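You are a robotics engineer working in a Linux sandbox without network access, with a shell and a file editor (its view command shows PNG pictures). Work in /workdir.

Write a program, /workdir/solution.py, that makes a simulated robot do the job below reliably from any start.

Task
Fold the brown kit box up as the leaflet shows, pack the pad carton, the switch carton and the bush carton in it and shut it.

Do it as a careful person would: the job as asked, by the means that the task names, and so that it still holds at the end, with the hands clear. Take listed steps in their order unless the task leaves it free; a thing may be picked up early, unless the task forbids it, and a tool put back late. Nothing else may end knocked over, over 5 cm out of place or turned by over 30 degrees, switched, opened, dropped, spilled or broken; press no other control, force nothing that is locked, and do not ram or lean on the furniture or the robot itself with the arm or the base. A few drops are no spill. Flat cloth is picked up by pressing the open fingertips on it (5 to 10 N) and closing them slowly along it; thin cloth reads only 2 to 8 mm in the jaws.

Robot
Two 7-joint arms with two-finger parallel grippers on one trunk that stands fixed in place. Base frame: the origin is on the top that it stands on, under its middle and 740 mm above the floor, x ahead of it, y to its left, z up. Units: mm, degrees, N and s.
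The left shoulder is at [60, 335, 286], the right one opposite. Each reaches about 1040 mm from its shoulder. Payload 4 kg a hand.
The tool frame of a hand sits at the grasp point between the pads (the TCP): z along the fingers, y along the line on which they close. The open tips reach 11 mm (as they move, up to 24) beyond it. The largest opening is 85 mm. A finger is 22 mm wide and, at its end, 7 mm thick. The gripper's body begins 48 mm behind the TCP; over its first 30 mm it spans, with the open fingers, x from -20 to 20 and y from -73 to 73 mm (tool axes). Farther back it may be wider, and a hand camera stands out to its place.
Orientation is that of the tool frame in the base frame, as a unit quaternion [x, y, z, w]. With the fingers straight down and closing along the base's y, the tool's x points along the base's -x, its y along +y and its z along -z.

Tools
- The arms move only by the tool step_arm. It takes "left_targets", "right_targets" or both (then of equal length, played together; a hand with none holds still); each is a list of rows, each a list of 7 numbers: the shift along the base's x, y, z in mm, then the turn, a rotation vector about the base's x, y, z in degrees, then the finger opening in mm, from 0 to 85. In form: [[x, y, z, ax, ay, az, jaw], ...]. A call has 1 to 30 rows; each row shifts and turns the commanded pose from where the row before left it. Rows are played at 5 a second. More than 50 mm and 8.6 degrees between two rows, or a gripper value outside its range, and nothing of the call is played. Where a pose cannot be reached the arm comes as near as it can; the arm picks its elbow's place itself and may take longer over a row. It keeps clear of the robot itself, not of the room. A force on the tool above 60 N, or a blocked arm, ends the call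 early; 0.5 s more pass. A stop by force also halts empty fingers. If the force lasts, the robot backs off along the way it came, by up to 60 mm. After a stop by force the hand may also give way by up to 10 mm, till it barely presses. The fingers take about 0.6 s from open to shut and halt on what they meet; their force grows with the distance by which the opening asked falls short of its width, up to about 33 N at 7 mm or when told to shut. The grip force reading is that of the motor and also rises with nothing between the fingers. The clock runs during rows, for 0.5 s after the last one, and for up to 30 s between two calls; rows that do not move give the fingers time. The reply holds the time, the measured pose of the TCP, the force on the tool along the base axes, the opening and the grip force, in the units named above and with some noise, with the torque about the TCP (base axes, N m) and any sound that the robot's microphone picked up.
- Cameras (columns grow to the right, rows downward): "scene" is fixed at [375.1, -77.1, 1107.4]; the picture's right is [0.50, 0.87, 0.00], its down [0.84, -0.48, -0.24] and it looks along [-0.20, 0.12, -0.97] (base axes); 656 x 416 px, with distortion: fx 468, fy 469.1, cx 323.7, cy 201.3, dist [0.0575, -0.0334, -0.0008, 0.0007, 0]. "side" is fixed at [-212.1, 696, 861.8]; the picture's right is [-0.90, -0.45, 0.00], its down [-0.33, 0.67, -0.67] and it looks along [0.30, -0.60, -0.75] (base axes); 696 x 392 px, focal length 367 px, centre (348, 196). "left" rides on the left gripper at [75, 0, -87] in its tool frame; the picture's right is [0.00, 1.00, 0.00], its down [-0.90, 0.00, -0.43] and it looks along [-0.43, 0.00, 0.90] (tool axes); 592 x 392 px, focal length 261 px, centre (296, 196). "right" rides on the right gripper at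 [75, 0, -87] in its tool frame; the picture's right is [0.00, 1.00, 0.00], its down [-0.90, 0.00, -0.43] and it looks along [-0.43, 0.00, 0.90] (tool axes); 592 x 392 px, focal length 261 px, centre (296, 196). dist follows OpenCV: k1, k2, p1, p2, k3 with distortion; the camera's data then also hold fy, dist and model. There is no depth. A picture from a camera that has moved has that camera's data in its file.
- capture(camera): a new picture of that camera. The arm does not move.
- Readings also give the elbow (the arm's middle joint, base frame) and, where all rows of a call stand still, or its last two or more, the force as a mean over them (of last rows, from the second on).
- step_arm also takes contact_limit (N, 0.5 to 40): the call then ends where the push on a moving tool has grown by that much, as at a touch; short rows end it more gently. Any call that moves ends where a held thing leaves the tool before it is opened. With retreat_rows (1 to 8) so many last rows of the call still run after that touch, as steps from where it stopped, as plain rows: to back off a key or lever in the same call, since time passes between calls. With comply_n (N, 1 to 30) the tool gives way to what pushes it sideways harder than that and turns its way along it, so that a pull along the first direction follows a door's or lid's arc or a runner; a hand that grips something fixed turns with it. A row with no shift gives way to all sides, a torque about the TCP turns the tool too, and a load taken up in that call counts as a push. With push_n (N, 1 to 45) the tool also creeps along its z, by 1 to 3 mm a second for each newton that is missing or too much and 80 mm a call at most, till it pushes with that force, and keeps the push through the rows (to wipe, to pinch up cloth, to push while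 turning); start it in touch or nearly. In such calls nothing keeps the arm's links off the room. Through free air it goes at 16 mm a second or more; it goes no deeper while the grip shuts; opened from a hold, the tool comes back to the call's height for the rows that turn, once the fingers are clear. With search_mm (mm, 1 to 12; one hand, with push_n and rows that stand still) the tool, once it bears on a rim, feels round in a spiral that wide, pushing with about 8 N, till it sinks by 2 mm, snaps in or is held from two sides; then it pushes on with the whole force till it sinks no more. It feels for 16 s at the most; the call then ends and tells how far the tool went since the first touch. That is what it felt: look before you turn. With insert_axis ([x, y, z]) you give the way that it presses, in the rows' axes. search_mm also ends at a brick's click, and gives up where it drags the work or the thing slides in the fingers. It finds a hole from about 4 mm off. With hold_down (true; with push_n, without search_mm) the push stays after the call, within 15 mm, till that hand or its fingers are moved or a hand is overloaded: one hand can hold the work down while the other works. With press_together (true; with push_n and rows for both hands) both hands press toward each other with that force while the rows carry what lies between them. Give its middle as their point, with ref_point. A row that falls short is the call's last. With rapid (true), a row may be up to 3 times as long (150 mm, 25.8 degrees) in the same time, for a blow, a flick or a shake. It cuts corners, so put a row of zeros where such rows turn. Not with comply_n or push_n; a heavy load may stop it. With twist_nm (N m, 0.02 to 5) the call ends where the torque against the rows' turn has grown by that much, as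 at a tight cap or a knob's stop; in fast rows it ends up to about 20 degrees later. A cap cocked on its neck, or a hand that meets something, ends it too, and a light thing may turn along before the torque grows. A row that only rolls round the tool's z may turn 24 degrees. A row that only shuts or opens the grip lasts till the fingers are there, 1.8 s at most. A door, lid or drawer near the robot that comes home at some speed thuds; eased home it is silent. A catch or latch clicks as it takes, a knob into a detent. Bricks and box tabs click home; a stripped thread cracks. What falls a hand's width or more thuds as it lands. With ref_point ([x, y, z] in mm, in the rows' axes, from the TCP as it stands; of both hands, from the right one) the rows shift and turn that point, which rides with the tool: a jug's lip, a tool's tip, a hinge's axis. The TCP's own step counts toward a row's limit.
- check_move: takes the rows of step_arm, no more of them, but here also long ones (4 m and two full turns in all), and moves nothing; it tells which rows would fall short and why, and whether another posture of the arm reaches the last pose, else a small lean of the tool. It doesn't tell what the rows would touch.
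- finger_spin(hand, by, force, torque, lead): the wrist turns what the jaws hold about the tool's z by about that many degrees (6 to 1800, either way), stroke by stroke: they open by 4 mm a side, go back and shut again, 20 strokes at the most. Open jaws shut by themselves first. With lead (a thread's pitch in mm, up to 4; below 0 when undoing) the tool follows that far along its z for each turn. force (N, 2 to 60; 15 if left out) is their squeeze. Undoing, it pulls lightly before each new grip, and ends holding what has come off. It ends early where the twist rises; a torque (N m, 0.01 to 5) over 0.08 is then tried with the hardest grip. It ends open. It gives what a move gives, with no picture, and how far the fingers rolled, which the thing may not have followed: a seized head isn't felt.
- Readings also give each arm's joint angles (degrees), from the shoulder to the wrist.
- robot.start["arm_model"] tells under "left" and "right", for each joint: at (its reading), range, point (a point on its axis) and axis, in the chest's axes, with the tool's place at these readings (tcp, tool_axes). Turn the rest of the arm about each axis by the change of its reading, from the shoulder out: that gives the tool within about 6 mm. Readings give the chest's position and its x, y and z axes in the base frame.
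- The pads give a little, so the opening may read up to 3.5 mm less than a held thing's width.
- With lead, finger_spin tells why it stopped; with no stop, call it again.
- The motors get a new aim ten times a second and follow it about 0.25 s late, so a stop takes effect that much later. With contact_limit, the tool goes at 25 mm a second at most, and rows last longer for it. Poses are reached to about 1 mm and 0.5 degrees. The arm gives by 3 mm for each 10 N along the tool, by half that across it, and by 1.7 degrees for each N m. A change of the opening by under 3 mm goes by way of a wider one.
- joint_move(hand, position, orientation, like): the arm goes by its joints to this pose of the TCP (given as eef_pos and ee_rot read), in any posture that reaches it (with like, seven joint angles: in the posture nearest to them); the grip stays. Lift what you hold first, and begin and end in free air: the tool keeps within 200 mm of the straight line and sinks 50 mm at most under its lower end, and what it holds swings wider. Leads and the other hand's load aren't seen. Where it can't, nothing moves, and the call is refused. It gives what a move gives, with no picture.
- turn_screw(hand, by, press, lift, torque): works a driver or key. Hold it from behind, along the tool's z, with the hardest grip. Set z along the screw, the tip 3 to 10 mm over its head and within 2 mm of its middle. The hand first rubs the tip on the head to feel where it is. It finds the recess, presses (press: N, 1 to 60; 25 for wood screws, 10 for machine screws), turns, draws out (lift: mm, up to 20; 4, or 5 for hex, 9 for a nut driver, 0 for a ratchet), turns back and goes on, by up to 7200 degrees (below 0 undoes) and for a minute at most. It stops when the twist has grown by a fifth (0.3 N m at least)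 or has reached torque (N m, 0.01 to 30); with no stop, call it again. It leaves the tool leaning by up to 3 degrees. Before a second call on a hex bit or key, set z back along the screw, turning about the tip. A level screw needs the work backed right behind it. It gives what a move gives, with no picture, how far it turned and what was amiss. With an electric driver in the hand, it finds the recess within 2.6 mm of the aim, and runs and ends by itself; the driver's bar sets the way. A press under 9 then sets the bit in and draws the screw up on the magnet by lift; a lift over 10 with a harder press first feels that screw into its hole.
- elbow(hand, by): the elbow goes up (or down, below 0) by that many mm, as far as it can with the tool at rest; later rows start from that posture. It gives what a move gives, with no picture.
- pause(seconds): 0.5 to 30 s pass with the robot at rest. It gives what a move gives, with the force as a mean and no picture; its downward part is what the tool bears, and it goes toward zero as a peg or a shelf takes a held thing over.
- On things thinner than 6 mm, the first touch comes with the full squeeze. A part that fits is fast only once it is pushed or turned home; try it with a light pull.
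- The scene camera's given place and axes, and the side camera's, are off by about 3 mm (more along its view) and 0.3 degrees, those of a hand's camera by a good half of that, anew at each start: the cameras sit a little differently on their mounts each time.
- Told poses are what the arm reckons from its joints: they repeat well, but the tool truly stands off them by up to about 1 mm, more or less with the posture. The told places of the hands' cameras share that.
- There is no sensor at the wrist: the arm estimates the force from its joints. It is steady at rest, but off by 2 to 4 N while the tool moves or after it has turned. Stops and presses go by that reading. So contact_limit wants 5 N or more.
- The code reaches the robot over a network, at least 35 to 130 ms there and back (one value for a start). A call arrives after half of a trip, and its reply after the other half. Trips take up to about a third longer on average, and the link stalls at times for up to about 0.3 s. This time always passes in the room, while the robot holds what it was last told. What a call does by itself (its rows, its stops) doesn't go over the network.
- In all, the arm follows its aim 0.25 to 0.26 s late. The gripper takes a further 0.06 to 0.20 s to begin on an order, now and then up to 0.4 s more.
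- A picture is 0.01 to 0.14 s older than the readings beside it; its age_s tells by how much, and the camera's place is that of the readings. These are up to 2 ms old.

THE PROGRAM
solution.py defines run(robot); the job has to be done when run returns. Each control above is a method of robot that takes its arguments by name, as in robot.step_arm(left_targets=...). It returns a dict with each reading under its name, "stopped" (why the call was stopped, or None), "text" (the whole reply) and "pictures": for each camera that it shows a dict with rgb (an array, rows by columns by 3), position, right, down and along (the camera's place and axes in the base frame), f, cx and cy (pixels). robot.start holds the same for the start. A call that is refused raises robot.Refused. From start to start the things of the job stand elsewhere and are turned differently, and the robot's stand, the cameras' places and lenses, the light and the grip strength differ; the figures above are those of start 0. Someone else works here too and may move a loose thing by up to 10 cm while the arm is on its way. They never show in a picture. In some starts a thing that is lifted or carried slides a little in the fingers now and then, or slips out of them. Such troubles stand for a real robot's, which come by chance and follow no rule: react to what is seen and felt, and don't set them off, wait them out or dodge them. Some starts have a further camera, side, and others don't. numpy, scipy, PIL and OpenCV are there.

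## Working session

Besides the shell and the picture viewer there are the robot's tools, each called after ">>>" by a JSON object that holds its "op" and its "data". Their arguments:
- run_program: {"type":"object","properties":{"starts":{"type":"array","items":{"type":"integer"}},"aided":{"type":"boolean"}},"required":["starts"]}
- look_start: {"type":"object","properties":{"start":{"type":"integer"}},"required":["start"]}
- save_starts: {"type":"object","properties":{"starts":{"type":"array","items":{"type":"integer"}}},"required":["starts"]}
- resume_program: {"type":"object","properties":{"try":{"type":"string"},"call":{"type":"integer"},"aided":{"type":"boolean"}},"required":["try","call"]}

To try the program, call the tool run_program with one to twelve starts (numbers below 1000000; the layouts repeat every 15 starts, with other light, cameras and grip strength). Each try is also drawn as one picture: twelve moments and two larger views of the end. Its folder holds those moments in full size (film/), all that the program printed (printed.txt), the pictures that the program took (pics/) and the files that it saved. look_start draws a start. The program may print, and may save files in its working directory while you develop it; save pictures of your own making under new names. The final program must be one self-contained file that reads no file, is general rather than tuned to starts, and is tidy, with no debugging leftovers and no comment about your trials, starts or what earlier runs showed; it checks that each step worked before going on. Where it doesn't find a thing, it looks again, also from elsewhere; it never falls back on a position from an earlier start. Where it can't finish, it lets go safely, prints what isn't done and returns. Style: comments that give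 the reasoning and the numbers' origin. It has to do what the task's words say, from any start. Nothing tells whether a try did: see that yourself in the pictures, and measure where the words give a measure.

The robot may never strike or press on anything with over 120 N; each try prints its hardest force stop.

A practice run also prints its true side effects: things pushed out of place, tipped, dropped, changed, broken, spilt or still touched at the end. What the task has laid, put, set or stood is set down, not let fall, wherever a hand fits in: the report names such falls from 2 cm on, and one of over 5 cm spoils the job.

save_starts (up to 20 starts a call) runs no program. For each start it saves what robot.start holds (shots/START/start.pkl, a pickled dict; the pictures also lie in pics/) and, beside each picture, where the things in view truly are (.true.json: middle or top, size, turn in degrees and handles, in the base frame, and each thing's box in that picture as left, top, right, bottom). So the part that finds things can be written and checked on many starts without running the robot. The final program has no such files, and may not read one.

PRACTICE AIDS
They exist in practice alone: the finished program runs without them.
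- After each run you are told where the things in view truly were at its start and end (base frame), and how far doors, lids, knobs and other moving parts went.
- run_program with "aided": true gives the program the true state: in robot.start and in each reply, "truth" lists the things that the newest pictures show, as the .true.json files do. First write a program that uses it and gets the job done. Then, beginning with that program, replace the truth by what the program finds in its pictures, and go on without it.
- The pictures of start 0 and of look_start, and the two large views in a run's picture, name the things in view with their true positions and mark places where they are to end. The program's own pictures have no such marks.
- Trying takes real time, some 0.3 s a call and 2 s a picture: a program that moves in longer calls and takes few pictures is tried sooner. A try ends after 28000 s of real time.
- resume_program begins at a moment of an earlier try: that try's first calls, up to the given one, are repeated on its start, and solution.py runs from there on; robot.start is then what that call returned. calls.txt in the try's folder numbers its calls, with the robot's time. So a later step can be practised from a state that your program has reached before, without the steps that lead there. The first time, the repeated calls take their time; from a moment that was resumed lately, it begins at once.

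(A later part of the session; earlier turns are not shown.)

>>> {"op": "run_program", "data": {"starts": [121,122,123,124,125,126,127,128,130,131,132,135]}}

```text
start 121: the simulator could not run this start; take another

start 122: the program ran to its end; ended at 1082 s after 639 calls; force stops 0; side effects: none; picture: runs/058_start122/film.png
truly, at the start (base frame, mm): brown kit box middle [145.0, -140.0, 2.0], turned 2.0 degrees; pad carton middle [35.0, -564.0, 10.0], turned 75.0 degrees; brown kit box inside top [145.0, -138.0, 3.0], turned 2.0 degrees; switch carton middle [180.0, -418.0, 13.0], turned -165.0 degrees; bush carton middle [178.0, -551.0, 10.0], turned 155.0 degrees; brown kit box right back ear middle [265.0, -24.0, 2.0], turned to 0.0 degrees (shut 90.0, open 0.0); brown kit box right side middle [268.0, -137.0, 2.0], turned to 0.0 degrees (shut 90.0, open 0.0); brown kit box right lid wing middle [251.0, 88.0, 2.0], turned to 0.0 degrees (shut 90.0, open 0.0); brown kit box right front ear middle [271.0, -249.0, 2.0], turned to -0.0 degrees (shut 90.0, open 0.0); brown kit box back wall middle [142.0, -27.0, 2.0], turned to -0.0 degrees (shut 90.0, open 0.0); brown kit box lid middle [139.0, 81.0, 2.0], turned to 0.0 degrees (shut 90.0, open 0.0); brown kit box front wall middle [148.0, -253.0, 2.0], turned to -0.0 degrees (shut 90.0, open 0.0)
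truly, at the end (base frame, mm): brown kit box middle [113.0, -133.0, 2.0], turned -58.0 degrees; brown kit box back wall middle [188.0, -87.0, 28.0], turned to 87.7 degrees (shut 90.0, open 0.0); brown kit box lid middle [119.0, -129.0, 53.0], turned to 93.1 degrees (shut 90.0, open 0.0); brown kit box right lid wing middle [164.0, -207.0, 33.0], turned to 96.7 degrees (shut 90.0, open 0.0); brown kit box right side middle [164.0, -215.0, 28.0], turned to 89.4 degrees (shut 90.0, open 0.0); brown kit box left lid wing middle [69.0, -54.0, 33.0], turned to 94.1 degrees (shut 90.0, open 0.0); brown kit box left side middle [62.0, -51.0, 28.0], turned to 89.4 degrees (shut 90.0, open 0.0); brown kit box wall top middle [42.0, -177.0, 55.0], turned to 86.7 degrees (shut 90.0, open 0.0)
truly, parts that move: brown kit box right back ear turns from 90 (shut) to 0 (open) degrees: 0 at the start, -58.7 to 152.8 on the way, 89.5 at the end; brown kit box right side turns from 90 (shut) to 0 (open) degrees: 0 at the start, 0 to 155 on the way, 89.4 at the end; brown kit box right lid wing turns from 90 (shut) to 0 (open) degrees: 0 at the start, 0 to 166.8 on the way, 96.7 at the end; brown kit box right front ear turns from 90 (shut) to 0 (open) degrees: -0 at the start, -58.7 to 146.6 on the way, 89.6 at the end; brown kit box back wall turns from 90 (shut) to 0 (open) degrees: -0 at the start, -0.1 to 90.5 on the way, 87.7 at the end; brown kit box lid turns from 90 (shut) to 0 (open) degrees: 0 at the start, -1 to 93.1 on the way, 93.1 at the end; brown kit box front wall turns from 90 (shut) to 0 (open) degrees: -0 at the start, -0.1 to 90.6 on the way, 89.5 at the end; brown kit box wall top turns from 90 (shut) to 0 (open) degrees: -0 at the start, -0 to 90.4 on the way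, 86.7 at the end

start 123: the program ran to its end; ended at 1077 s after 668 calls; force stops 0; side effects: none; picture: runs/058_start123/film.png
truly, at the start (base frame, mm): brown kit box middle [223.0, 270.0, 2.0], turned 136.0 degrees; pad carton middle [410.0, 511.0, 10.0], turned 24.0 degrees; brown kit box inside top [222.0, 268.0, 3.0], turned 136.0 degrees; switch carton middle [208.0, 522.0, 13.0], turned 160.0 degrees; bush carton middle [340.0, 572.0, 10.0], turned 104.0 degrees; leaflet middle [378.0, 64.0, 133.0], turned -134.0 degrees; brown kit box inner wall middle [342.0, 395.0, 2.0], turned to -0.0 degrees (shut 90.0, open 0.0); brown kit box wall top middle [321.0, 373.0, 2.0], turned to -0.0 degrees (shut 90.0, open 0.0); brown kit box front wall middle [301.0, 352.0, 2.0], turned to -0.0 degrees (shut 90.0, open 0.0); brown kit box left front ear middle [389.0, 266.0, 2.0], turned to -0.0 degrees (shut 90.0, open 0.0); brown kit box left side middle [312.0, 185.0, 2.0], turned to 0.0 degrees (shut 90.0, open 0.0); brown kit box left back ear middle [234.0, 103.0, 2.0], turned to 0.0 degrees (shut 90.0, open 0.0); brown kit box right front ear middle [211.0, 436.0, 2.0], turned to -0.0 degrees (shut 90.0, open 0.0); brown kit box left lid wing middle [149.0, 29.0, 2.0], turned to 0.0 degrees (shut 90.0, open 0.0); brown kit box right side middle [134.0, 355.0, 2.0], turned to 0.0 degrees (shut 90.0, open 0.0); brown kit box back wall middle [145.0, 188.0, 2.0], turned to -0.0 degrees (shut 90.0, open 0.0)
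truly, at the end (base frame, mm): brown kit box middle [248.0, 307.0, 2.0], turned -33.0 degrees; brown kit box inside top [249.0, 309.0, 3.0], turned -33.0 degrees; leaflet middle [378.0, 64.0, 133.0], turned -134.0 degrees; brown kit box back wall middle [295.0, 381.0, 28.0], turned to 87.7 degrees (shut 90.0, open 0.0); brown kit box lid middle [252.0, 313.0, 53.0], turned to 93.3 degrees (shut 90.0, open 0.0); brown kit box left back ear middle [236.0, 414.0, 28.0], turned to 89.5 degrees (shut 90.0, open 0.0); brown kit box right lid wing middle [326.0, 262.0, 32.0], turned to 93.0 degrees (shut 90.0, open 0.0); brown kit box right side middle [329.0, 255.0, 28.0], turned to 90.0 degrees (shut 90.0, open 0.0); brown kit box left lid wing middle [174.0, 360.0, 32.0], turned to 93.3 degrees (shut 90.0, open 0.0); brown kit box left side middle [166.0, 360.0, 28.0], turned to 89.4 degrees (shut 90.0, open 0.0); brown kit box wall top middle [203.0, 237.0, 55.0], turned to 88.6 degrees (shut 90.0, open 0.0); brown kit box lid flap middle [207.0, 244.0, 30.0], turned to 86.5 degrees (shut 90.0, open 0.0); brown kit box inner wall middle [205.0, 240.0, 29.0], turned to 90.7 degrees (shut 90.0, open 0.0); brown kit box front wall middle [201.0, 234.0, 28.0], turned to 89.5 degrees (shut 90.0, open 0.0); brown kit box left front ear middle [146.0, 274.0, 28.0], turned to 89.6 degrees (shut 90.0, open 0.0)
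truly, parts that move: brown kit box inner wall turns from 90 (shut) to 0 (open) degrees: -0 at the start, -0 to 126.5 on the way, 90.7 at the end; brown kit box wall top turns from 90 (shut) to 0 (open) degrees: -0 at the start, -0 to 91.3 on the way, 88.6 at the end; brown kit box front wall turns from 90 (shut) to 0 (open) degrees: -0 at the start, -0.1 to 90.6 on the way, 89.5 at the end; brown kit box left front ear turns from 90 (shut) to 0 (open) degrees: -0 at the start, -64 to 145.3 on the way, 89.6 at the end; brown kit box left side turns from 90 (shut) to 0 (open) degrees: 0 at the start, 0 to 156.6 on the way, 89.4 at the end; brown kit box left back ear turns from 90 (shut) to 0 (open) degrees: 0 at the start, -63.9 to 154.1 on the way, 89.5 at the end; brown kit box right front ear turns from 90 (shut) to 0 (open) degrees: -0 at the start, -60.3 to 147 on the way, 89.6 at the end; brown kit box left lid wing turns from 90 (shut) to 0 (open) degrees: 0 at the start, 0 to 161.2 on the way, 93.3 at the end

start 124: the program ran to its end; ended at 897 s after 559 calls; force stops 0; side effects: none; picture: runs/058_start124/film.png
truly, at the start (base frame, mm): brown kit box middle [264.0, 379.0, 2.0], turned 112.0 degrees; pad carton middle [474.0, 504.0, 10.0], turned 115.0 degrees; brown kit box inside top [263.0, 378.0, 3.0], turned 112.0 degrees; switch carton middle [526.0, 617.0, 13.0], turned 127.0 degrees; bush carton middle [427.0, 650.0, 10.0], turned -18.0 degrees; leaflet middle [483.0, 125.0, 133.0], turned -148.0 degrees; brown kit box inner wall middle [424.0, 445.0, 2.0], turned to -0.0 degrees (shut 90.0, open 0.0); brown kit box wall top middle [397.0, 434.0, 2.0], turned to -0.0 degrees (shut 90.0, open 0.0); brown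 kit box right front ear middle [322.0, 536.0, 2.0], turned to -0.0 degrees (shut 90.0, open 0.0); brown kit box front wall middle [369.0, 422.0, 2.0], turned to -0.0 degrees (shut 90.0, open 0.0); brown kit box left side middle [311.0, 265.0, 2.0], turned to 0.0 degrees (shut 90.0, open 0.0); brown kit box left back ear middle [207.0, 223.0, 2.0], turned to 0.0 degrees (shut 90.0, open 0.0); brown kit box left front ear middle [415.0, 308.0, 2.0], turned to -0.0 degrees (shut 90.0, open 0.0); brown kit box right side middle [218.0, 493.0, 2.0], turned to 0.0 degrees (shut 90.0, open 0.0); brown kit box left lid wing middle [100.0, 189.0, 2.0], turned to 0.0 degrees (shut 90.0, open 0.0)
truly, at the end (base frame, mm): brown kit box inside top [268.0, 373.0, 3.0], turned 10.0 degrees; leaflet middle [483.0, 125.0, 133.0], turned -148.0 degrees; brown kit box right back ear middle [319.0, 465.0, 28.0], turned to 89.5 degrees (shut 90.0, open 0.0); brown kit box right lid wing middle [357.0, 391.0, 32.0], turned to 94.0 degrees (shut 90.0, open 0.0); brown kit box right side middle [363.0, 388.0, 28.0], turned to 90.2 degrees (shut 90.0, open 0.0); brown kit box wall top middle [283.0, 289.0, 55.0], turned to 87.8 degrees (shut 90.0, open 0.0); brown kit box lid middle [267.0, 378.0, 53.0], turned to 93.6 degrees (shut 90.0, open 0.0); brown kit box back wall middle [253.0, 457.0, 28.0], turned to 87.7 degrees (shut 90.0, open 0.0); brown kit box front wall middle [284.0, 285.0, 28.0], turned to 89.5 degrees (shut 90.0, open 0.0); brown kit box right front ear middle [349.0, 301.0, 28.0], turned to 89.6 degrees (shut 90.0, open 0.0); brown kit box inner wall middle [282.0, 292.0, 29.0], turned to 91.4 degrees (shut 90.0, open 0.0); brown kit box lid flap middle [282.0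, 297.0, 29.0], turned to 86.2 degrees (shut 90.0, open 0.0)
truly, parts that move: brown kit box inner wall turns from 90 (shut) to 0 (open) degrees: -0 at the start, -0 to 125.3 on the way, 91.4 at the end; brown kit box wall top turns from 90 (shut) to 0 (open) degrees: -0 at the start, -0 to 91.4 on the way, 87.8 at the end; brown kit box right front ear turns from 90 (shut) to 0 (open) degrees: -0 at the start, -65 to 148.5 on the way, 89.6 at the end; brown kit box front wall turns from 90 (shut) to 0 (open) degrees: -0 at the start, -0.1 to 90.6 on the way, 89.5 at the end; brown kit box left side turns from 90 (shut) to 0 (open) degrees: 0 at the start, 0 to 158.1 on the way, 89.8 at the end; brown kit box left back ear turns from 90 (shut) to 0 (open) degrees: 0 at the start, -69 to 149.6 on the way, 89.5 at the end; brown kit box left front ear turns from 90 (shut) to 0 (open) degrees: -0 at the start, -69.1 to 144.5 on the way, 89.6 at the end; brown kit box right side turns from 90 (shut) to 0 (open) degrees: 0 at the start, 0 to 156.9 on the way, 90.2 at the end

start 125: the program ran to its end; ended at 1171 s after 709 calls; force stops 0; side effects: none; picture: runs/058_start125/film.png
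truly, at the start (base frame, mm): brown kit box middle [260.0, 400.0, 2.0], turned 152.0 degrees; pad carton middle [543.0, 404.0, 10.0], turned 116.0 degrees; brown kit box inside top [259.0, 399.0, 3.0], turned 152.0 degrees; switch carton middle [492.0, 511.0, 13.0], turned -149.0 degrees; bush carton middle [467.0, 696.0, 10.0], turned -20.0 degrees; leaflet middle [401.0, 95.0, 133.0], turned -131.0 degrees; brown kit box inner wall middle [342.0, 552.0, 2.0], turned to -0.0 degrees (shut 90.0, open 0.0); brown kit box left front ear middle [422.0, 441.0, 2.0], turned to -0.0 degrees (shut 90.0, open 0.0); brown kit box wall top middle [328.0, 526.0, 2.0], turned to -0.0 degrees (shut 90.0, open 0.0); brown kit box front wall middle [314.0, 500.0, 2.0], turned to -0.0 degrees (shut 90.0, open 0.0); brown kit box left side middle [368.0, 342.0, 2.0], turned to 0.0 degrees (shut 90.0, open 0.0); brown kit box right front ear middle [205.0, 558.0, 2.0], turned to -0.0 degrees (shut 90.0, open 0.0); brown kit box left lid wing middle [252.0, 149.0, 2.0], turned to 0.0 degrees (shut 90.0, open 0.0); brown kit box right side middle [151.0, 459.0, 2.0], turned to 0.0 degrees (shut 90.0, open 0.0); brown kit box left back ear middle [314.0, 243.0, 2.0], turned to 0.0 degrees (shut 90.0, open 0.0); brown kit box lid flap middle [105.0, 115.0, 2.0], turned to 0.0 degrees (shut 90.0, open 0.0)
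truly, at the end (base frame, mm): brown kit box inside top [266.0, 395.0, 3.0], turned 19.0 degrees; leaflet middle [401.0, 95.0, 133.0], turned -131.0 degrees; brown kit box right lid wing middle [351.0, 426.0, 32.0], turned to 94.4 degrees (shut 90.0, open 0.0); brown kit box right back ear middle [304.0, 494.0, 28.0], turned to 89.5 degrees (shut 90.0, open 0.0); brown kit box right side middle [358.0, 424.0, 28.0], turned to 89.8 degrees (shut 90.0, open 0.0); brown kit box lid middle [264.0, 400.0, 53.0], turned to 93.7 degrees (shut 90.0, open 0.0); brown kit box back wall middle [239.0, 476.0, 28.0], turned to 87.7 degrees (shut 90.0, open 0.0); brown kit box right front ear middle [357.0, 336.0, 28.0], turned to 89.6 degrees (shut 90.0, open 0.0); brown kit box wall top middle [293.0, 314.0, 55.0], turned to 88.4 degrees (shut 90.0, open 0.0); brown kit box lid flap middle [291.0, 322.0, 29.0], turned to 86.1 degrees (shut 90.0, open 0.0); brown kit box inner wall middle [292.0, 318.0, 29.0], turned to 90.8 degrees (shut 90.0, open 0.0); brown kit box front wall middle [294.0, 311.0, 28.0], turned to 89.5 degrees (shut 90.0, open 0.0); brown kit box left side middle [175.0, 362.0, 28.0], turned to 89.5 degrees (shut 90.0, open 0.0)
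truly, parts that move: brown kit box inner wall turns from 90 (shut) to 0 (open) degrees: -0 at the start, -0 to 125.1 on the way, 90.8 at the end; brown kit box left front ear turns from 90 (shut) to 0 (open) degrees: -0 at the start, -39.9 to 145.8 on the way, 89.6 at the end; brown kit box wall top turns from 90 (shut) to 0 (open) degrees: -0 at the start, -0 to 91.3 on the way, 88.4 at the end; brown kit box front wall turns from 90 (shut) to 0 (open) degrees: -0 at the start, -0.1 to 90.6 on the way, 89.5 at the end; brown kit box left side turns from 90 (shut) to 0 (open) degrees: 0 at the start, 0 to 149.9 on the way, 89.5 at the end; brown kit box right front ear turns from 90 (shut) to 0 (open) degrees: -0 at the start, -67.6 to 146.6 on the way, 89.6 at the end; brown kit box left lid wing turns from 90 (shut) to 0 (open) degrees: 0 at the start, 0 to 160.7 on the way, 92.9 at the end; brown kit box right side turns from 90 (shut) to 0 (open) degrees: 0 at the start, 0 to 157.7 on the way, 89.8 at the end
Trying again, as the pad carton didn't get to its place.
Trying again, as the switch carton didn't get to its place.
Trying again, as the bush carton didn't get to its place.

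start 126: the program ran to its end; ended at 1066 s after 653 calls; force stops 0; side effects: none; picture: runs/058_start126/film.png
truly, at the start (base frame, mm): brown kit box middle [269.0, 377.0, 2.0], turned 132.0 degrees; pad carton middle [588.0, 507.0, 10.0], turned -103.0 degrees; brown kit box inside top [268.0, 376.0, 3.0], turned 132.0 degrees; switch carton middle [375.0, 617.0, 13.0], turned 118.0 degrees; bush carton middle [484.0, 543.0, 10.0], turned -132.0 degrees; leaflet middle [380.0, 61.0, 133.0], turned -147.0 degrees; brown kit box inner wall middle [397.0, 493.0, 2.0], turned to -0.0 degrees (shut 90.0, open 0.0); brown kit box wall top middle [375.0, 473.0, 2.0], turned to -0.0 degrees (shut 90.0, open 0.0); brown kit box front wall middle [353.0, 453.0, 2.0], turned to -0.0 degrees (shut 90.0, open 0.0); brown kit box left front ear middle [435.0, 361.0, 2.0], turned to -0.0 degrees (shut 90.0, open 0.0); brown kit box left back ear middle [268.0, 210.0, 2.0], turned to 0.0 degrees (shut 90.0, open 0.0); brown kit box left lid wing middle [178.0, 143.0, 2.0], turned to 0.0 degrees (shut 90.0, open 0.0); brown kit box right front ear middle [270.0, 544.0, 2.0], turned to -0.0 degrees (shut 90.0, open 0.0); brown kit box left side middle [352.0, 286.0, 2.0], turned to 0.0 degrees (shut 90.0, open 0.0); brown kit box back wall middle [185.0, 301.0, 2.0], turned to -0.0 degrees (shut 90.0, open 0.0); brown kit box right side middle [187.0, 469.0, 2.0], turned to 0.0 degrees (shut 90.0, open 0.0)
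truly, at the end (base frame, mm): brown kit box middle [252.0, 297.0, 2.0], turned -17.0 degrees; brown kit box inside top [253.0, 299.0, 3.0], turned -17.0 degrees; leaflet middle [380.0, 61.0, 133.0], turned -147.0 degrees; brown kit box right front ear middle [292.0, 197.0, 28.0], turned to 89.6 degrees (shut 90.0, open 0.0); brown kit box wall top middle [227.0, 217.0, 55.0], turned to 87.4 degrees (shut 90.0, open 0.0); brown kit box right side middle [344.0, 268.0, 28.0], turned to 90.0 degrees (shut 90.0, open 0.0); brown kit box right lid wing middle [340.0, 274.0, 32.0], turned to 94.4 degrees (shut 90.0, open 0.0); brown kit box front wall middle [226.0, 214.0, 28.0], turned to 89.5 degrees (shut 90.0, open 0.0); brown kit box inner wall middle [229.0, 221.0, 29.0], turned to 91.8 degrees (shut 90.0, open 0.0); brown kit box lid flap middle [230.0, 225.0, 28.0], turned to 86.1 degrees (shut 90.0, open 0.0); brown kit box right back ear middle [341.0, 357.0, 28.0], turned to 89.5 degrees (shut 90.0, open 0.0); brown kit box lid middle [254.0, 304.0, 52.0], turned to 93.7 degrees (shut 90.0, open 0.0); brown kit box back wall middle [279.0, 381.0, 28.0], turned to 87.7 degrees (shut 90.0, open 0.0); brown kit box left lid wing middle [167.0, 328.0, 32.0], turned to 94.3 degrees (shut 90.0, open 0.0); brown kit box left side middle [160.0, 326.0, 28.0], turned to 89.5 degrees (shut 90.0, open 0.0)
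truly, parts that move: brown kit box inner wall turns from 90 (shut) to 0 (open) degrees: -0 at the start, -0 to 125.1 on the way, 91.8 at the end; brown kit box wall top turns from 90 (shut) to 0 (open) degrees: -0 at the start, -0 to 91.2 on the way, 87.4 at the end; brown kit box front wall turns from 90 (shut) to 0 (open) degrees: -0 at the start, -0.1 to 90.6 on the way, 89.5 at the end; brown kit box left front ear turns from 90 (shut) to 0 (open) degrees: -0 at the start, -43.7 to 145.9 on the way, 89.6 at the end; brown kit box left back ear turns from 90 (shut) to 0 (open) degrees: 0 at the start, -43.7 to 151.3 on the way, 89.5 at the end; brown kit box left lid wing turns from 90 (shut) to 0 (open) degrees: 0 at the start, 0 to 162.7 on the way, 94.3 at the end; brown kit box right front ear turns from 90 (shut) to 0 (open) degrees: -0 at the start, -65.8 to 145.2 on the way, 89.6 at the end; brown kit box left side turns from 90 (shut) to 0 (open) degrees: 0 at the start, 0 to 150.8 on the way, 89.5 at the end

start 127: the program ran to its end; ended at 952 s after 608 calls; force stops 0; side effects: none; picture: runs/058_start127/film.png
truly, at the start (base frame, mm): brown kit box middle [300.0, 343.0, 2.0], turned 154.0 degrees; pad carton middle [535.0, 515.0, 10.0], turned -132.0 degrees; brown kit box inside top [300.0, 342.0, 3.0], turned 154.0 degrees; switch carton middle [350.0, 633.0, 13.0], turned -20.0 degrees; bush carton middle [431.0, 579.0, 10.0], turned -130.0 degrees; leaflet middle [503.0, 133.0, 133.0], turned -126.0 degrees; brown kit box inner wall middle [377.0, 498.0, 2.0], turned to -0.0 degrees (shut 90.0, open 0.0); brown kit box wall top middle [364.0, 472.0, 2.0], turned to -0.0 degrees (shut 90.0, open 0.0);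 brown kit box front wall middle [351.0, 445.0, 2.0], turned to -0.0 degrees (shut 90.0, open 0.0); brown kit box left lid wing middle [302.0, 92.0, 2.0], turned to 0.0 degrees (shut 90.0, open 0.0); brown kit box left front ear middle [460.0, 390.0, 2.0], turned to -0.0 degrees (shut 90.0, open 0.0); brown kit box right front ear middle [240.0, 499.0, 2.0], turned to -0.0 degrees (shut 90.0, open 0.0); brown kit box left back ear middle [361.0, 188.0, 2.0], turned to 0.0 degrees (shut 90.0, open 0.0); brown kit box lid middle [202.0, 145.0, 2.0], turned to 0.0 degrees (shut 90.0, open 0.0); brown kit box lid flap middle [156.0, 52.0, 2.0], turned to 0.0 degrees (shut 90.0, open 0.0); brown kit box left side middle [411.0, 289.0, 2.0], turned to 0.0 degrees (shut 90.0, open 0.0)
truly, at the end (base frame, mm): brown kit box middle [287.0, 292.0, 2.0], turned 15.0 degrees; brown kit box inside top [287.0, 293.0, 3.0], turned 15.0 degrees; leaflet middle [503.0, 133.0, 133.0], turned -126.0 degrees; brown kit box wall top middle [309.0, 211.0, 55.0], turned to 87.8 degrees (shut 90.0, open 0.0); brown kit box right lid wing middle [374.0, 319.0, 33.0], turned to 93.2 degrees (shut 90.0, open 0.0); brown kit box right side middle [381.0, 317.0, 28.0], turned to 89.4 degrees (shut 90.0, open 0.0); brown kit box back wall middle [265.0, 377.0, 28.0], turned to 87.6 degrees (shut 90.0, open 0.0); brown kit box front wall middle [310.0, 208.0, 28.0], turned to 89.5 degrees (shut 90.0, open 0.0); brown kit box inner wall middle [308.0, 215.0, 29.0], turned to 91.4 degrees (shut 90.0, open 0.0); brown kit box lid flap middle [307.0, 219.0, 31.0], turned to 87.0 degrees (shut 90.0, open 0.0); brown kit box lid middle [286.0, 299.0, 54.0], turned to 92.8 degrees (shut 90.0, open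 0.0); brown kit box left side middle [194.0, 267.0, 28.0], turned to 89.7 degrees (shut 90.0, open 0.0)
truly, parts that move: brown kit box inner wall turns from 90 (shut) to 0 (open) degrees: -0 at the start, -0 to 125.6 on the way, 91.4 at the end; brown kit box wall top turns from 90 (shut) to 0 (open) degrees: -0 at the start, -0 to 90.4 on the way, 87.8 at the end; brown kit box front wall turns from 90 (shut) to 0 (open) degrees: -0 at the start, -0.1 to 90.6 on the way, 89.5 at the end; brown kit box left lid wing turns from 90 (shut) to 0 (open) degrees: 0 at the start, 0 to 161.1 on the way, 93.4 at the end; brown kit box left front ear turns from 90 (shut) to 0 (open) degrees: -0 at the start, -65.2 to 146 on the way, 89.6 at the end; brown kit box right front ear turns from 90 (shut) to 0 (open) degrees: -0 at the start, -59.8 to 144.8 on the way, 89.6 at the end; brown kit box left back ear turns from 90 (shut) to 0 (open) degrees: 0 at the start, -65.2 to 151.5 on the way, 89.5 at the end; brown kit box lid turns from 90 (shut) to 0 (open) degrees: 0 at the start, -0.8 to 92.8 on the way, 92.8 at the end
Trying again, as the left wing stands at 4 degrees only.

start 128: the program ran to its end; ended at 1018 s after 618 calls; force stops 0; side effects: none; picture: runs/058_start128/film.png
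truly, at the start (base frame, mm): brown kit box middle [190.0, 145.0, 2.0], turned -24.0 degrees; pad carton middle [162.0, -244.0, 10.0], turned 0.0 degrees; brown kit box inside top [191.0, 146.0, 3.0], turned -24.0 degrees; switch carton middle [184.0, -125.0, 13.0], turned -37.0 degrees; bush carton middle [280.0, -118.0, 10.0], turned 89.0 degrees; brown kit box right back ear middle [348.0, 198.0, 2.0], turned to 0.0 degrees (shut 90.0, open 0.0); brown kit box right lid wing middle [384.0, 305.0, 2.0], turned to 0.0 degrees (shut 90.0, open 0.0); brown kit box right side middle [303.0, 95.0, 2.0], turned to 0.0 degrees (shut 90.0, open 0.0); brown kit box back wall middle [236.0, 248.0, 2.0], turned to -0.0 degrees (shut 90.0, open 0.0); brown kit box lid middle [279.0, 347.0, 2.0], turned to -0.0 degrees (shut 90.0, open 0.0); brown kit box right front ear middle [257.0, -8.0, 2.0], turned to -0.0 degrees (shut 90.0, open 0.0); brown kit box lid flap middle [321.0, 442.0, 2.0], turned to 0.0 degrees (shut 90.0, open 0.0); brown kit box front wall middle [144.0, 41.0, 2.0], turned to -0.0 degrees (shut 90.0, open 0.0); brown kit box left back ear middle [123.0, 298.0, 2.0], turned to 0.0 degrees (shut 90.0, open 0.0); brown kit box wall top middle [132.0, 14.0, 2.0], turned to -0.0 degrees (shut 90.0, open 0.0); brown kit box left lid wing middle [178.0, 396.0, 2.0], turned to 0.0 degrees (shut 90.0, open 0.0)
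truly, at the end (base frame, mm): brown kit box left lid wing middle [203.0, 176.0, 32.0], turned to 93.4 degrees (shut 90.0, open 0.0); brown kit box left side middle [203.0, 183.0, 28.0], turned to 89.7 degrees (shut 90.0, open 0.0); brown kit box back wall middle [223.0, 54.0, 28.0], turned to 87.7 degrees (shut 90.0, open 0.0); brown kit box lid middle [156.0, 98.0, 53.0], turned to 93.3 degrees (shut 90.0, open 0.0); brown kit box wall top middle [80.0, 148.0, 55.0], turned to 85.1 degrees (shut 90.0, open 0.0); brown kit box lid flap middle [87.0, 143.0, 30.0], turned to 86.5 degrees (shut 90.0, open 0.0); brown kit box inner wall middle [83.0, 146.0, 29.0], turned to 94.1 degrees (shut 90.0, open 0.0); brown kit box front wall middle [77.0, 150.0, 28.0], turned to 89.5 degrees (shut 90.0, open 0.0); brown kit box right lid wing middle [104.0, 25.0, 33.0], turned to 95.5 degrees (shut 90.0, open 0.0); brown kit box right side middle [97.0, 21.0, 28.0], turned to 90.0 degrees (shut 90.0, open 0.0)
truly, parts that move: brown kit box right back ear turns from 90 (shut) to 0 (open) degrees: 0 at the start, -69.3 to 148.9 on the way, 89.5 at the end; brown kit box right lid wing turns from 90 (shut) to 0 (open) degrees: 0 at the start, 0 to 165.1 on the way, 95.5 at the end; brown kit box right side turns from 90 (shut) to 0 (open) degrees: 0 at the start, 0 to 158.2 on the way, 90 at the end; brown kit box back wall turns from 90 (shut) to 0 (open) degrees: -0 at the start, -0.2 to 90.5 on the way, 87.7 at the end; brown kit box lid turns from 90 (shut) to 0 (open) degrees: -0 at the start, -0.9 to 93.3 on the way, 93.3 at the end; brown kit box right front ear turns from 90 (shut) to 0 (open) degrees: -0 at the start, -69.3 to 146.2 on the way, 89.6 at the end; brown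 kit box lid flap turns from 90 (shut) to 0 (open) degrees: 0 at the start, -1.6 to 108.6 on the way, 86.5 at the end; brown kit box front wall turns from 90 (shut) to 0 (open) degrees: -0 at the start, -0.1 to 90.6 on the way, 89.5 at the end

start 130: the program ran to its end; ended at 1285 s after 721 calls; force stops 0; side effects: none; picture: runs/058_start130/film.png
truly, at the start (base frame, mm): brown kit box middle [55.0, 159.0, 2.0], turned 3.0 degrees; pad carton middle [79.0, -111.0, 10.0], turned -3.0 degrees; brown kit box inside top [55.0, 161.0, 3.0], turned 3.0 degrees; switch carton middle [156.0, -178.0, 13.0], turned -178.0 degrees; bush carton middle [215.0, -42.0, 10.0], turned -39.0 degrees; brown kit box right back ear middle [172.0, 278.0, 2.0], turned to 0.0 degrees (shut 90.0, open 0.0); brown kit box right side middle [178.0, 166.0, 2.0], turned to 0.0 degrees (shut 90.0, open 0.0); brown kit box right lid wing middle [156.0, 390.0, 2.0], turned to 0.0 degrees (shut 90.0, open 0.0); brown kit box right front ear middle [184.0, 54.0, 2.0], turned to -0.0 degrees (shut 90.0, open 0.0)
truly, at the end (base frame, mm): brown kit box middle [175.0, 11.0, 2.0], turned -180.0 degrees; brown kit box left lid wing middle [265.0, 8.0, 33.0], turned to 95.9 degrees (shut 90.0, open 0.0); brown kit box left side middle [272.0, 12.0, 28.0], turned to 89.8 degrees (shut 90.0, open 0.0); brown kit box back wall middle [176.0, -77.0, 28.0], turned to 87.7 degrees (shut 90.0, open 0.0); brown kit box lid middle [176.0, 4.0, 54.0], turned to 92.8 degrees (shut 90.0, open 0.0); brown kit box wall top middle [175.0, 95.0, 55.0], turned to 86.4 degrees (shut 90.0, open 0.0); brown kit box front wall middle [175.0, 98.0, 28.0], turned to 89.5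 degrees (shut 90.0, open 0.0); brown kit box inner wall middle [175.0, 91.0, 29.0], turned to 92.8 degrees (shut 90.0, open 0.0); brown kit box lid flap middle [175.0, 86.0, 31.0], turned to 86.9 degrees (shut 90.0, open 0.0)
truly, parts that move: brown kit box right back ear turns from 90 (shut) to 0 (open) degrees: 0 at the start, -66.4 to 150 on the way, 89.5 at the end; brown kit box right side turns from 90 (shut) to 0 (open) degrees: 0 at the start, 0 to 157.3 on the way, 89.4 at the end; brown kit box right lid wing turns from 90 (shut) to 0 (open) degrees: 0 at the start, 0 to 159.2 on the way, 92 at the end; brown kit box right front ear turns from 90 (shut) to 0 (open) degrees: -0 at the start, -66.4 to 145 on the way, 89.6 at the end; brown kit box left side turns from 90 (shut) to 0 (open) degrees: 0 at the start, -0.1 to 157.3 on the way, 89.8 at the end; brown kit box left back ear turns from 90 (shut) to 0 (open) degrees: 0 at the start, -66 to 154.1 on the way, 89.5 at the end; brown kit box left front ear turns from 90 (shut) to 0 (open) degrees: -0 at the start, -66.1 to 146.1 on the way, 89.6 at the end; brown kit box left lid wing turns from 90 (shut) to 0 (open) degrees: 0 at the start, -0.6 to 166 on the way, 95.9 at the end
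Trying again, as the right arm finds no free way.

start 131: the program ran to its end; ended at 831 s after 539 calls; force stops 0; side effects: none; picture: runs/058_start131/film.png
truly, at the start (base frame, mm): brown kit box middle [314.0, 388.0, 2.0], turned 108.0 degrees; pad carton middle [601.0, 575.0, 10.0], turned 160.0 degrees; brown kit box inside top [312.0, 387.0, 3.0], turned 108.0 degrees; switch carton middle [396.0, 738.0, 13.0], turned -76.0 degrees; bush carton middle [430.0, 632.0, 10.0], turned -24.0 degrees; leaflet middle [502.0, 101.0, 133.0], turned -133.0 degrees; brown kit box front wall middle [422.0, 423.0, 2.0], turned to -0.0 degrees (shut 90.0, open 0.0); brown kit box wall top middle [450.0, 432.0, 2.0], turned to -0.0 degrees (shut 90.0, open 0.0); brown kit box inner wall middle [478.0, 441.0, 2.0], turned to -0.0 degrees (shut 90.0, open 0.0); brown kit box right front ear middle [383.0, 540.0, 2.0], turned to -0.0 degrees (shut 90.0, open 0.0); brown kit box right side middle [276.0, 505.0, 2.0], turned to 0.0 degrees (shut 90.0, open 0.0); brown kit box left front ear middle [459.0, 306.0, 2.0], turned to -0.0 degrees (shut 90.0, open 0.0); brown kit box left side middle [352.0, 271.0, 2.0], turned to 0.0 degrees (shut 90.0, open 0.0); brown kit box back wall middle [206.0, 353.0, 2.0], turned to -0.0 degrees (shut 90.0, open 0.0); brown kit box left back ear middle [245.0, 236.0, 2.0], turned to 0.0 degrees (shut 90.0, open 0.0); brown kit box right back ear middle [169.0, 470.0, 2.0], turned to 0.0 degrees (shut 90.0, open 0.0)
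truly, at the end (base frame, mm): brown kit box middle [283.0, 323.0, 2.0], turned 24.0 degrees; brown kit box inside top [283.0, 325.0, 3.0], turned 24.0 degrees; leaflet middle [502.0, 101.0, 133.0], turned -133.0 degrees; brown kit box right side middle [372.0, 362.0, 28.0], turned to 89.6 degrees (shut 90.0, open 0.0); brown kit box lid middle [281.0, 330.0, 54.0], turned to 92.9 degrees (shut 90.0, open 0.0); brown kit box back wall middle [248.0, 404.0, 28.0], turned to 87.7 degrees (shut 90.0, open 0.0); brown kit box wall top middle [317.0, 247.0, 55.0], turned to 88.6 degrees (shut 90.0, open 0.0); brown kit box lid flap middle [314.0, 255.0, 31.0], turned to 86.8 degrees (shut 90.0, open 0.0); brown kit box front wall middle [318.0, 244.0, 28.0], turned to 89.5 degrees (shut 90.0, open 0.0); brown kit box inner wall middle [315.0, 250.0, 29.0], turned to 90.6 degrees (shut 90.0, open 0.0); brown kit box left side middle [195.0, 285.0, 28.0], turned to 89.4 degrees (shut 90.0, open 0.0)
truly, parts that move: brown kit box front wall turns from 90 (shut) to 0 (open) degrees: -0 at the start, -0.1 to 90.6 on the way, 89.5 at the end; brown kit box wall top turns from 90 (shut) to 0 (open) degrees: -0 at the start, -0 to 91.4 on the way, 88.6 at the end; brown kit box inner wall turns from 90 (shut) to 0 (open) degrees: -0 at the start, -0 to 126.4 on the way, 90.6 at the end; brown kit box right front ear turns from 90 (shut) to 0 (open) degrees: -0 at the start, -66.6 to 145.3 on the way, 89.6 at the end; brown kit box right side turns from 90 (shut) to 0 (open) degrees: 0 at the start, 0 to 157.4 on the way, 89.6 at the end; brown kit box left front ear turns from 90 (shut) to 0 (open) degrees: -0 at the start, -62.4 to 145.6 on the way, 89.6 at the end; brown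 kit box left side turns from 90 (shut) to 0 (open) degrees: 0 at the start, 0 to 156.1 on the way, 89.4 at the end; brown kit box back wall turns from 90 (shut) to 0 (open) degrees: -0 at the start, -0.2 to 90.5 on the way, 87.7 at the end

start 132: the program ran to its end; ended at 1041 s after 656 calls; force stops 0; side effects: none; picture: runs/058_start132/film.png
truly, at the start (base frame, mm): brown kit box middle [102.0, 167.0, 2.0], turned -5.0 degrees; pad carton middle [50.0, -113.0, 10.0], turned 151.0 degrees; brown kit box inside top [102.0, 169.0, 3.0], turned -5.0 degrees; switch carton middle [136.0, -211.0, 13.0], turned 3.0 degrees; bush carton middle [219.0, -101.0, 10.0], turned 162.0 degrees; brown kit box right back ear middle [235.0, 268.0, 2.0], turned to 0.0 degrees (shut 90.0, open 0.0); brown kit box right lid wing middle [235.0, 381.0, 2.0], turned to 0.0 degrees (shut 90.0, open 0.0); brown kit box right side middle [225.0, 156.0, 2.0], turned to 0.0 degrees (shut 90.0, open 0.0); brown kit box right front ear middle [214.0, 44.0, 2.0], turned to -0.0 degrees (shut 90.0, open 0.0); brown kit box back wall middle [112.0, 280.0, 2.0], turned to -0.0 degrees (shut 90.0, open 0.0); brown kit box lid middle [122.0, 388.0, 2.0], turned to 0.0 degrees (shut 90.0, open 0.0)
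truly, at the end (base frame, mm): brown kit box middle [138.0, 113.0, 2.0], turned -119.0 degrees; brown kit box left lid wing middle [185.0, 191.0, 33.0], turned to 92.4 degrees (shut 90.0, open 0.0); brown kit box left side middle [184.0, 198.0, 28.0], turned to 89.4 degrees (shut 90.0, open 0.0); brown kit box right back ear middle [179.0, 14.0, 28.0], turned to 89.5 degrees (shut 90.0, open 0.0); brown kit box back wall middle [215.0, 71.0, 28.0], turned to 87.6 degrees (shut 90.0, open 0.0); brown kit box lid middle [144.0, 109.0, 54.0], turned to 92.9 degrees (shut 90.0, open 0.0)
truly, parts that move: brown kit box right back ear turns from 90 (shut) to 0 (open) degrees: 0 at the start, -55.3 to 149.7 on the way, 89.5 at the end; brown kit box right lid wing turns from 90 (shut) to 0 (open) degrees: 0 at the start, 0 to 160 on the way, 92.5 at the end; brown kit box right side turns from 90 (shut) to 0 (open) degrees: 0 at the start, 0 to 153.9 on the way, 89.6 at the end; brown kit box right front ear turns from 90 (shut) to 0 (open) degrees: -0 at the start, -55.3 to 145.9 on the way, 89.6 at the end; brown kit box back wall turns from 90 (shut) to 0 (open) degrees: -0 at the start, -0.1 to 90.5 on the way, 87.6 at the end; brown kit box lid turns from 90 (shut) to 0 (open) degrees: 0 at the start, -0.9 to 92.9 on the way, 92.9 at the end; brown kit box inner wall turns from 90 (shut) to 0 (open) degrees: -0 at the start, -0 to 125.6 on the way, 95 at the end; brown kit box wall top turns from 90 (shut) to 0 (open) degrees: -0 at the start, -0 to 87.7 on the way, 84.1 at the end
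Trying again, as the flap stands at 26 degrees only.
Trying again, as the switch carton didn't get to its place.

start 135: the program ran to its end; ended at 1206 s after 713 calls; force stops 0; side effects: none; picture: runs/058_start135/film.png
truly, at the start (base frame, mm): brown kit box middle [52.0, 162.0, 2.0], turned -4.0 degrees; pad carton middle [25.0, -186.0, 10.0], turned 47.0 degrees; brown kit box inside top [52.0, 163.0, 3.0], turned -4.0 degrees; switch carton middle [191.0, -61.0, 13.0], turned 117.0 degrees; bush carton middle [140.0, -169.0, 10.0], turned -41.0 degrees; brown kit box right side middle [175.0, 152.0, 2.0], turned to 0.0 degrees (shut 90.0, open 0.0); brown kit box right front ear middle [166.0, 40.0, 2.0], turned to -0.0 degrees (shut 90.0, open 0.0); brown kit box right back ear middle [183.0, 265.0, 2.0], turned to 0.0 degrees (shut 90.0, open 0.0)
truly, at the end (base frame, mm): brown kit box middle [179.0, 78.0, 2.0], turned -176.0 degrees; brown kit box left lid wing middle [270.0, 81.0, 32.0], turned to 93.9 degrees (shut 90.0, open 0.0); brown kit box left side middle [275.0, 85.0, 28.0], turned to 89.6 degrees (shut 90.0, open 0.0); brown kit box lid middle [180.0, 71.0, 53.0], turned to 93.3 degrees (shut 90.0, open 0.0); brown kit box wall top middle [173.0, 161.0, 55.0], turned to 86.4 degrees (shut 90.0, open 0.0); brown kit box lid flap middle [174.0, 153.0, 29.0], turned to 86.4 degrees (shut 90.0, open 0.0); brown kit box inner wall middle [173.0, 158.0, 29.0], turned to 92.8 degrees (shut 90.0, open 0.0); brown kit box front wall middle [173.0, 165.0, 28.0], turned to 89.5 degrees (shut 90.0, open 0.0); brown kit box back wall middle [185.0, -9.0, 28.0], turned to 87.7 degrees (shut 90.0, open 0.0)
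truly, parts that move: brown kit box right side turns from 90 (shut) to 0 (open) degrees: 0 at the start, 0 to 157.8 on the way, 89.5 at the end; brown kit box right front ear turns from 90 (shut) to 0 (open) degrees: -0 at the start, -68.1 to 144.9 on the way, 89.6 at the end; brown kit box right back ear turns from 90 (shut) to 0 (open) degrees: 0 at the start, -68 to 148.9 on the way, 89.5 at the end; brown kit box inner wall turns from 90 (shut) to 0 (open) degrees: -0 at the start, -0 to 126.4 on the way, 92.8 at the end; brown kit box wall top turns from 90 (shut) to 0 (open) degrees: -0 at the start, -0 to 89 on the way, 86.4 at the end; brown kit box front wall turns from 90 (shut) to 0 (open) degrees: -0 at the start, -0.1 to 90.6 on the way, 89.5 at the end; brown kit box left front ear turns from 90 (shut) to 0 (open) degrees: -0 at the start, -61.9 to 146 on the way, 89.6 at the end; brown kit box left side turns from 90 (shut) to 0 (open) degrees: 0 at the start, 0 to 155.9 on the way, 89.6 at the end
Trying again, as the bush carton didn't get to its place.
```

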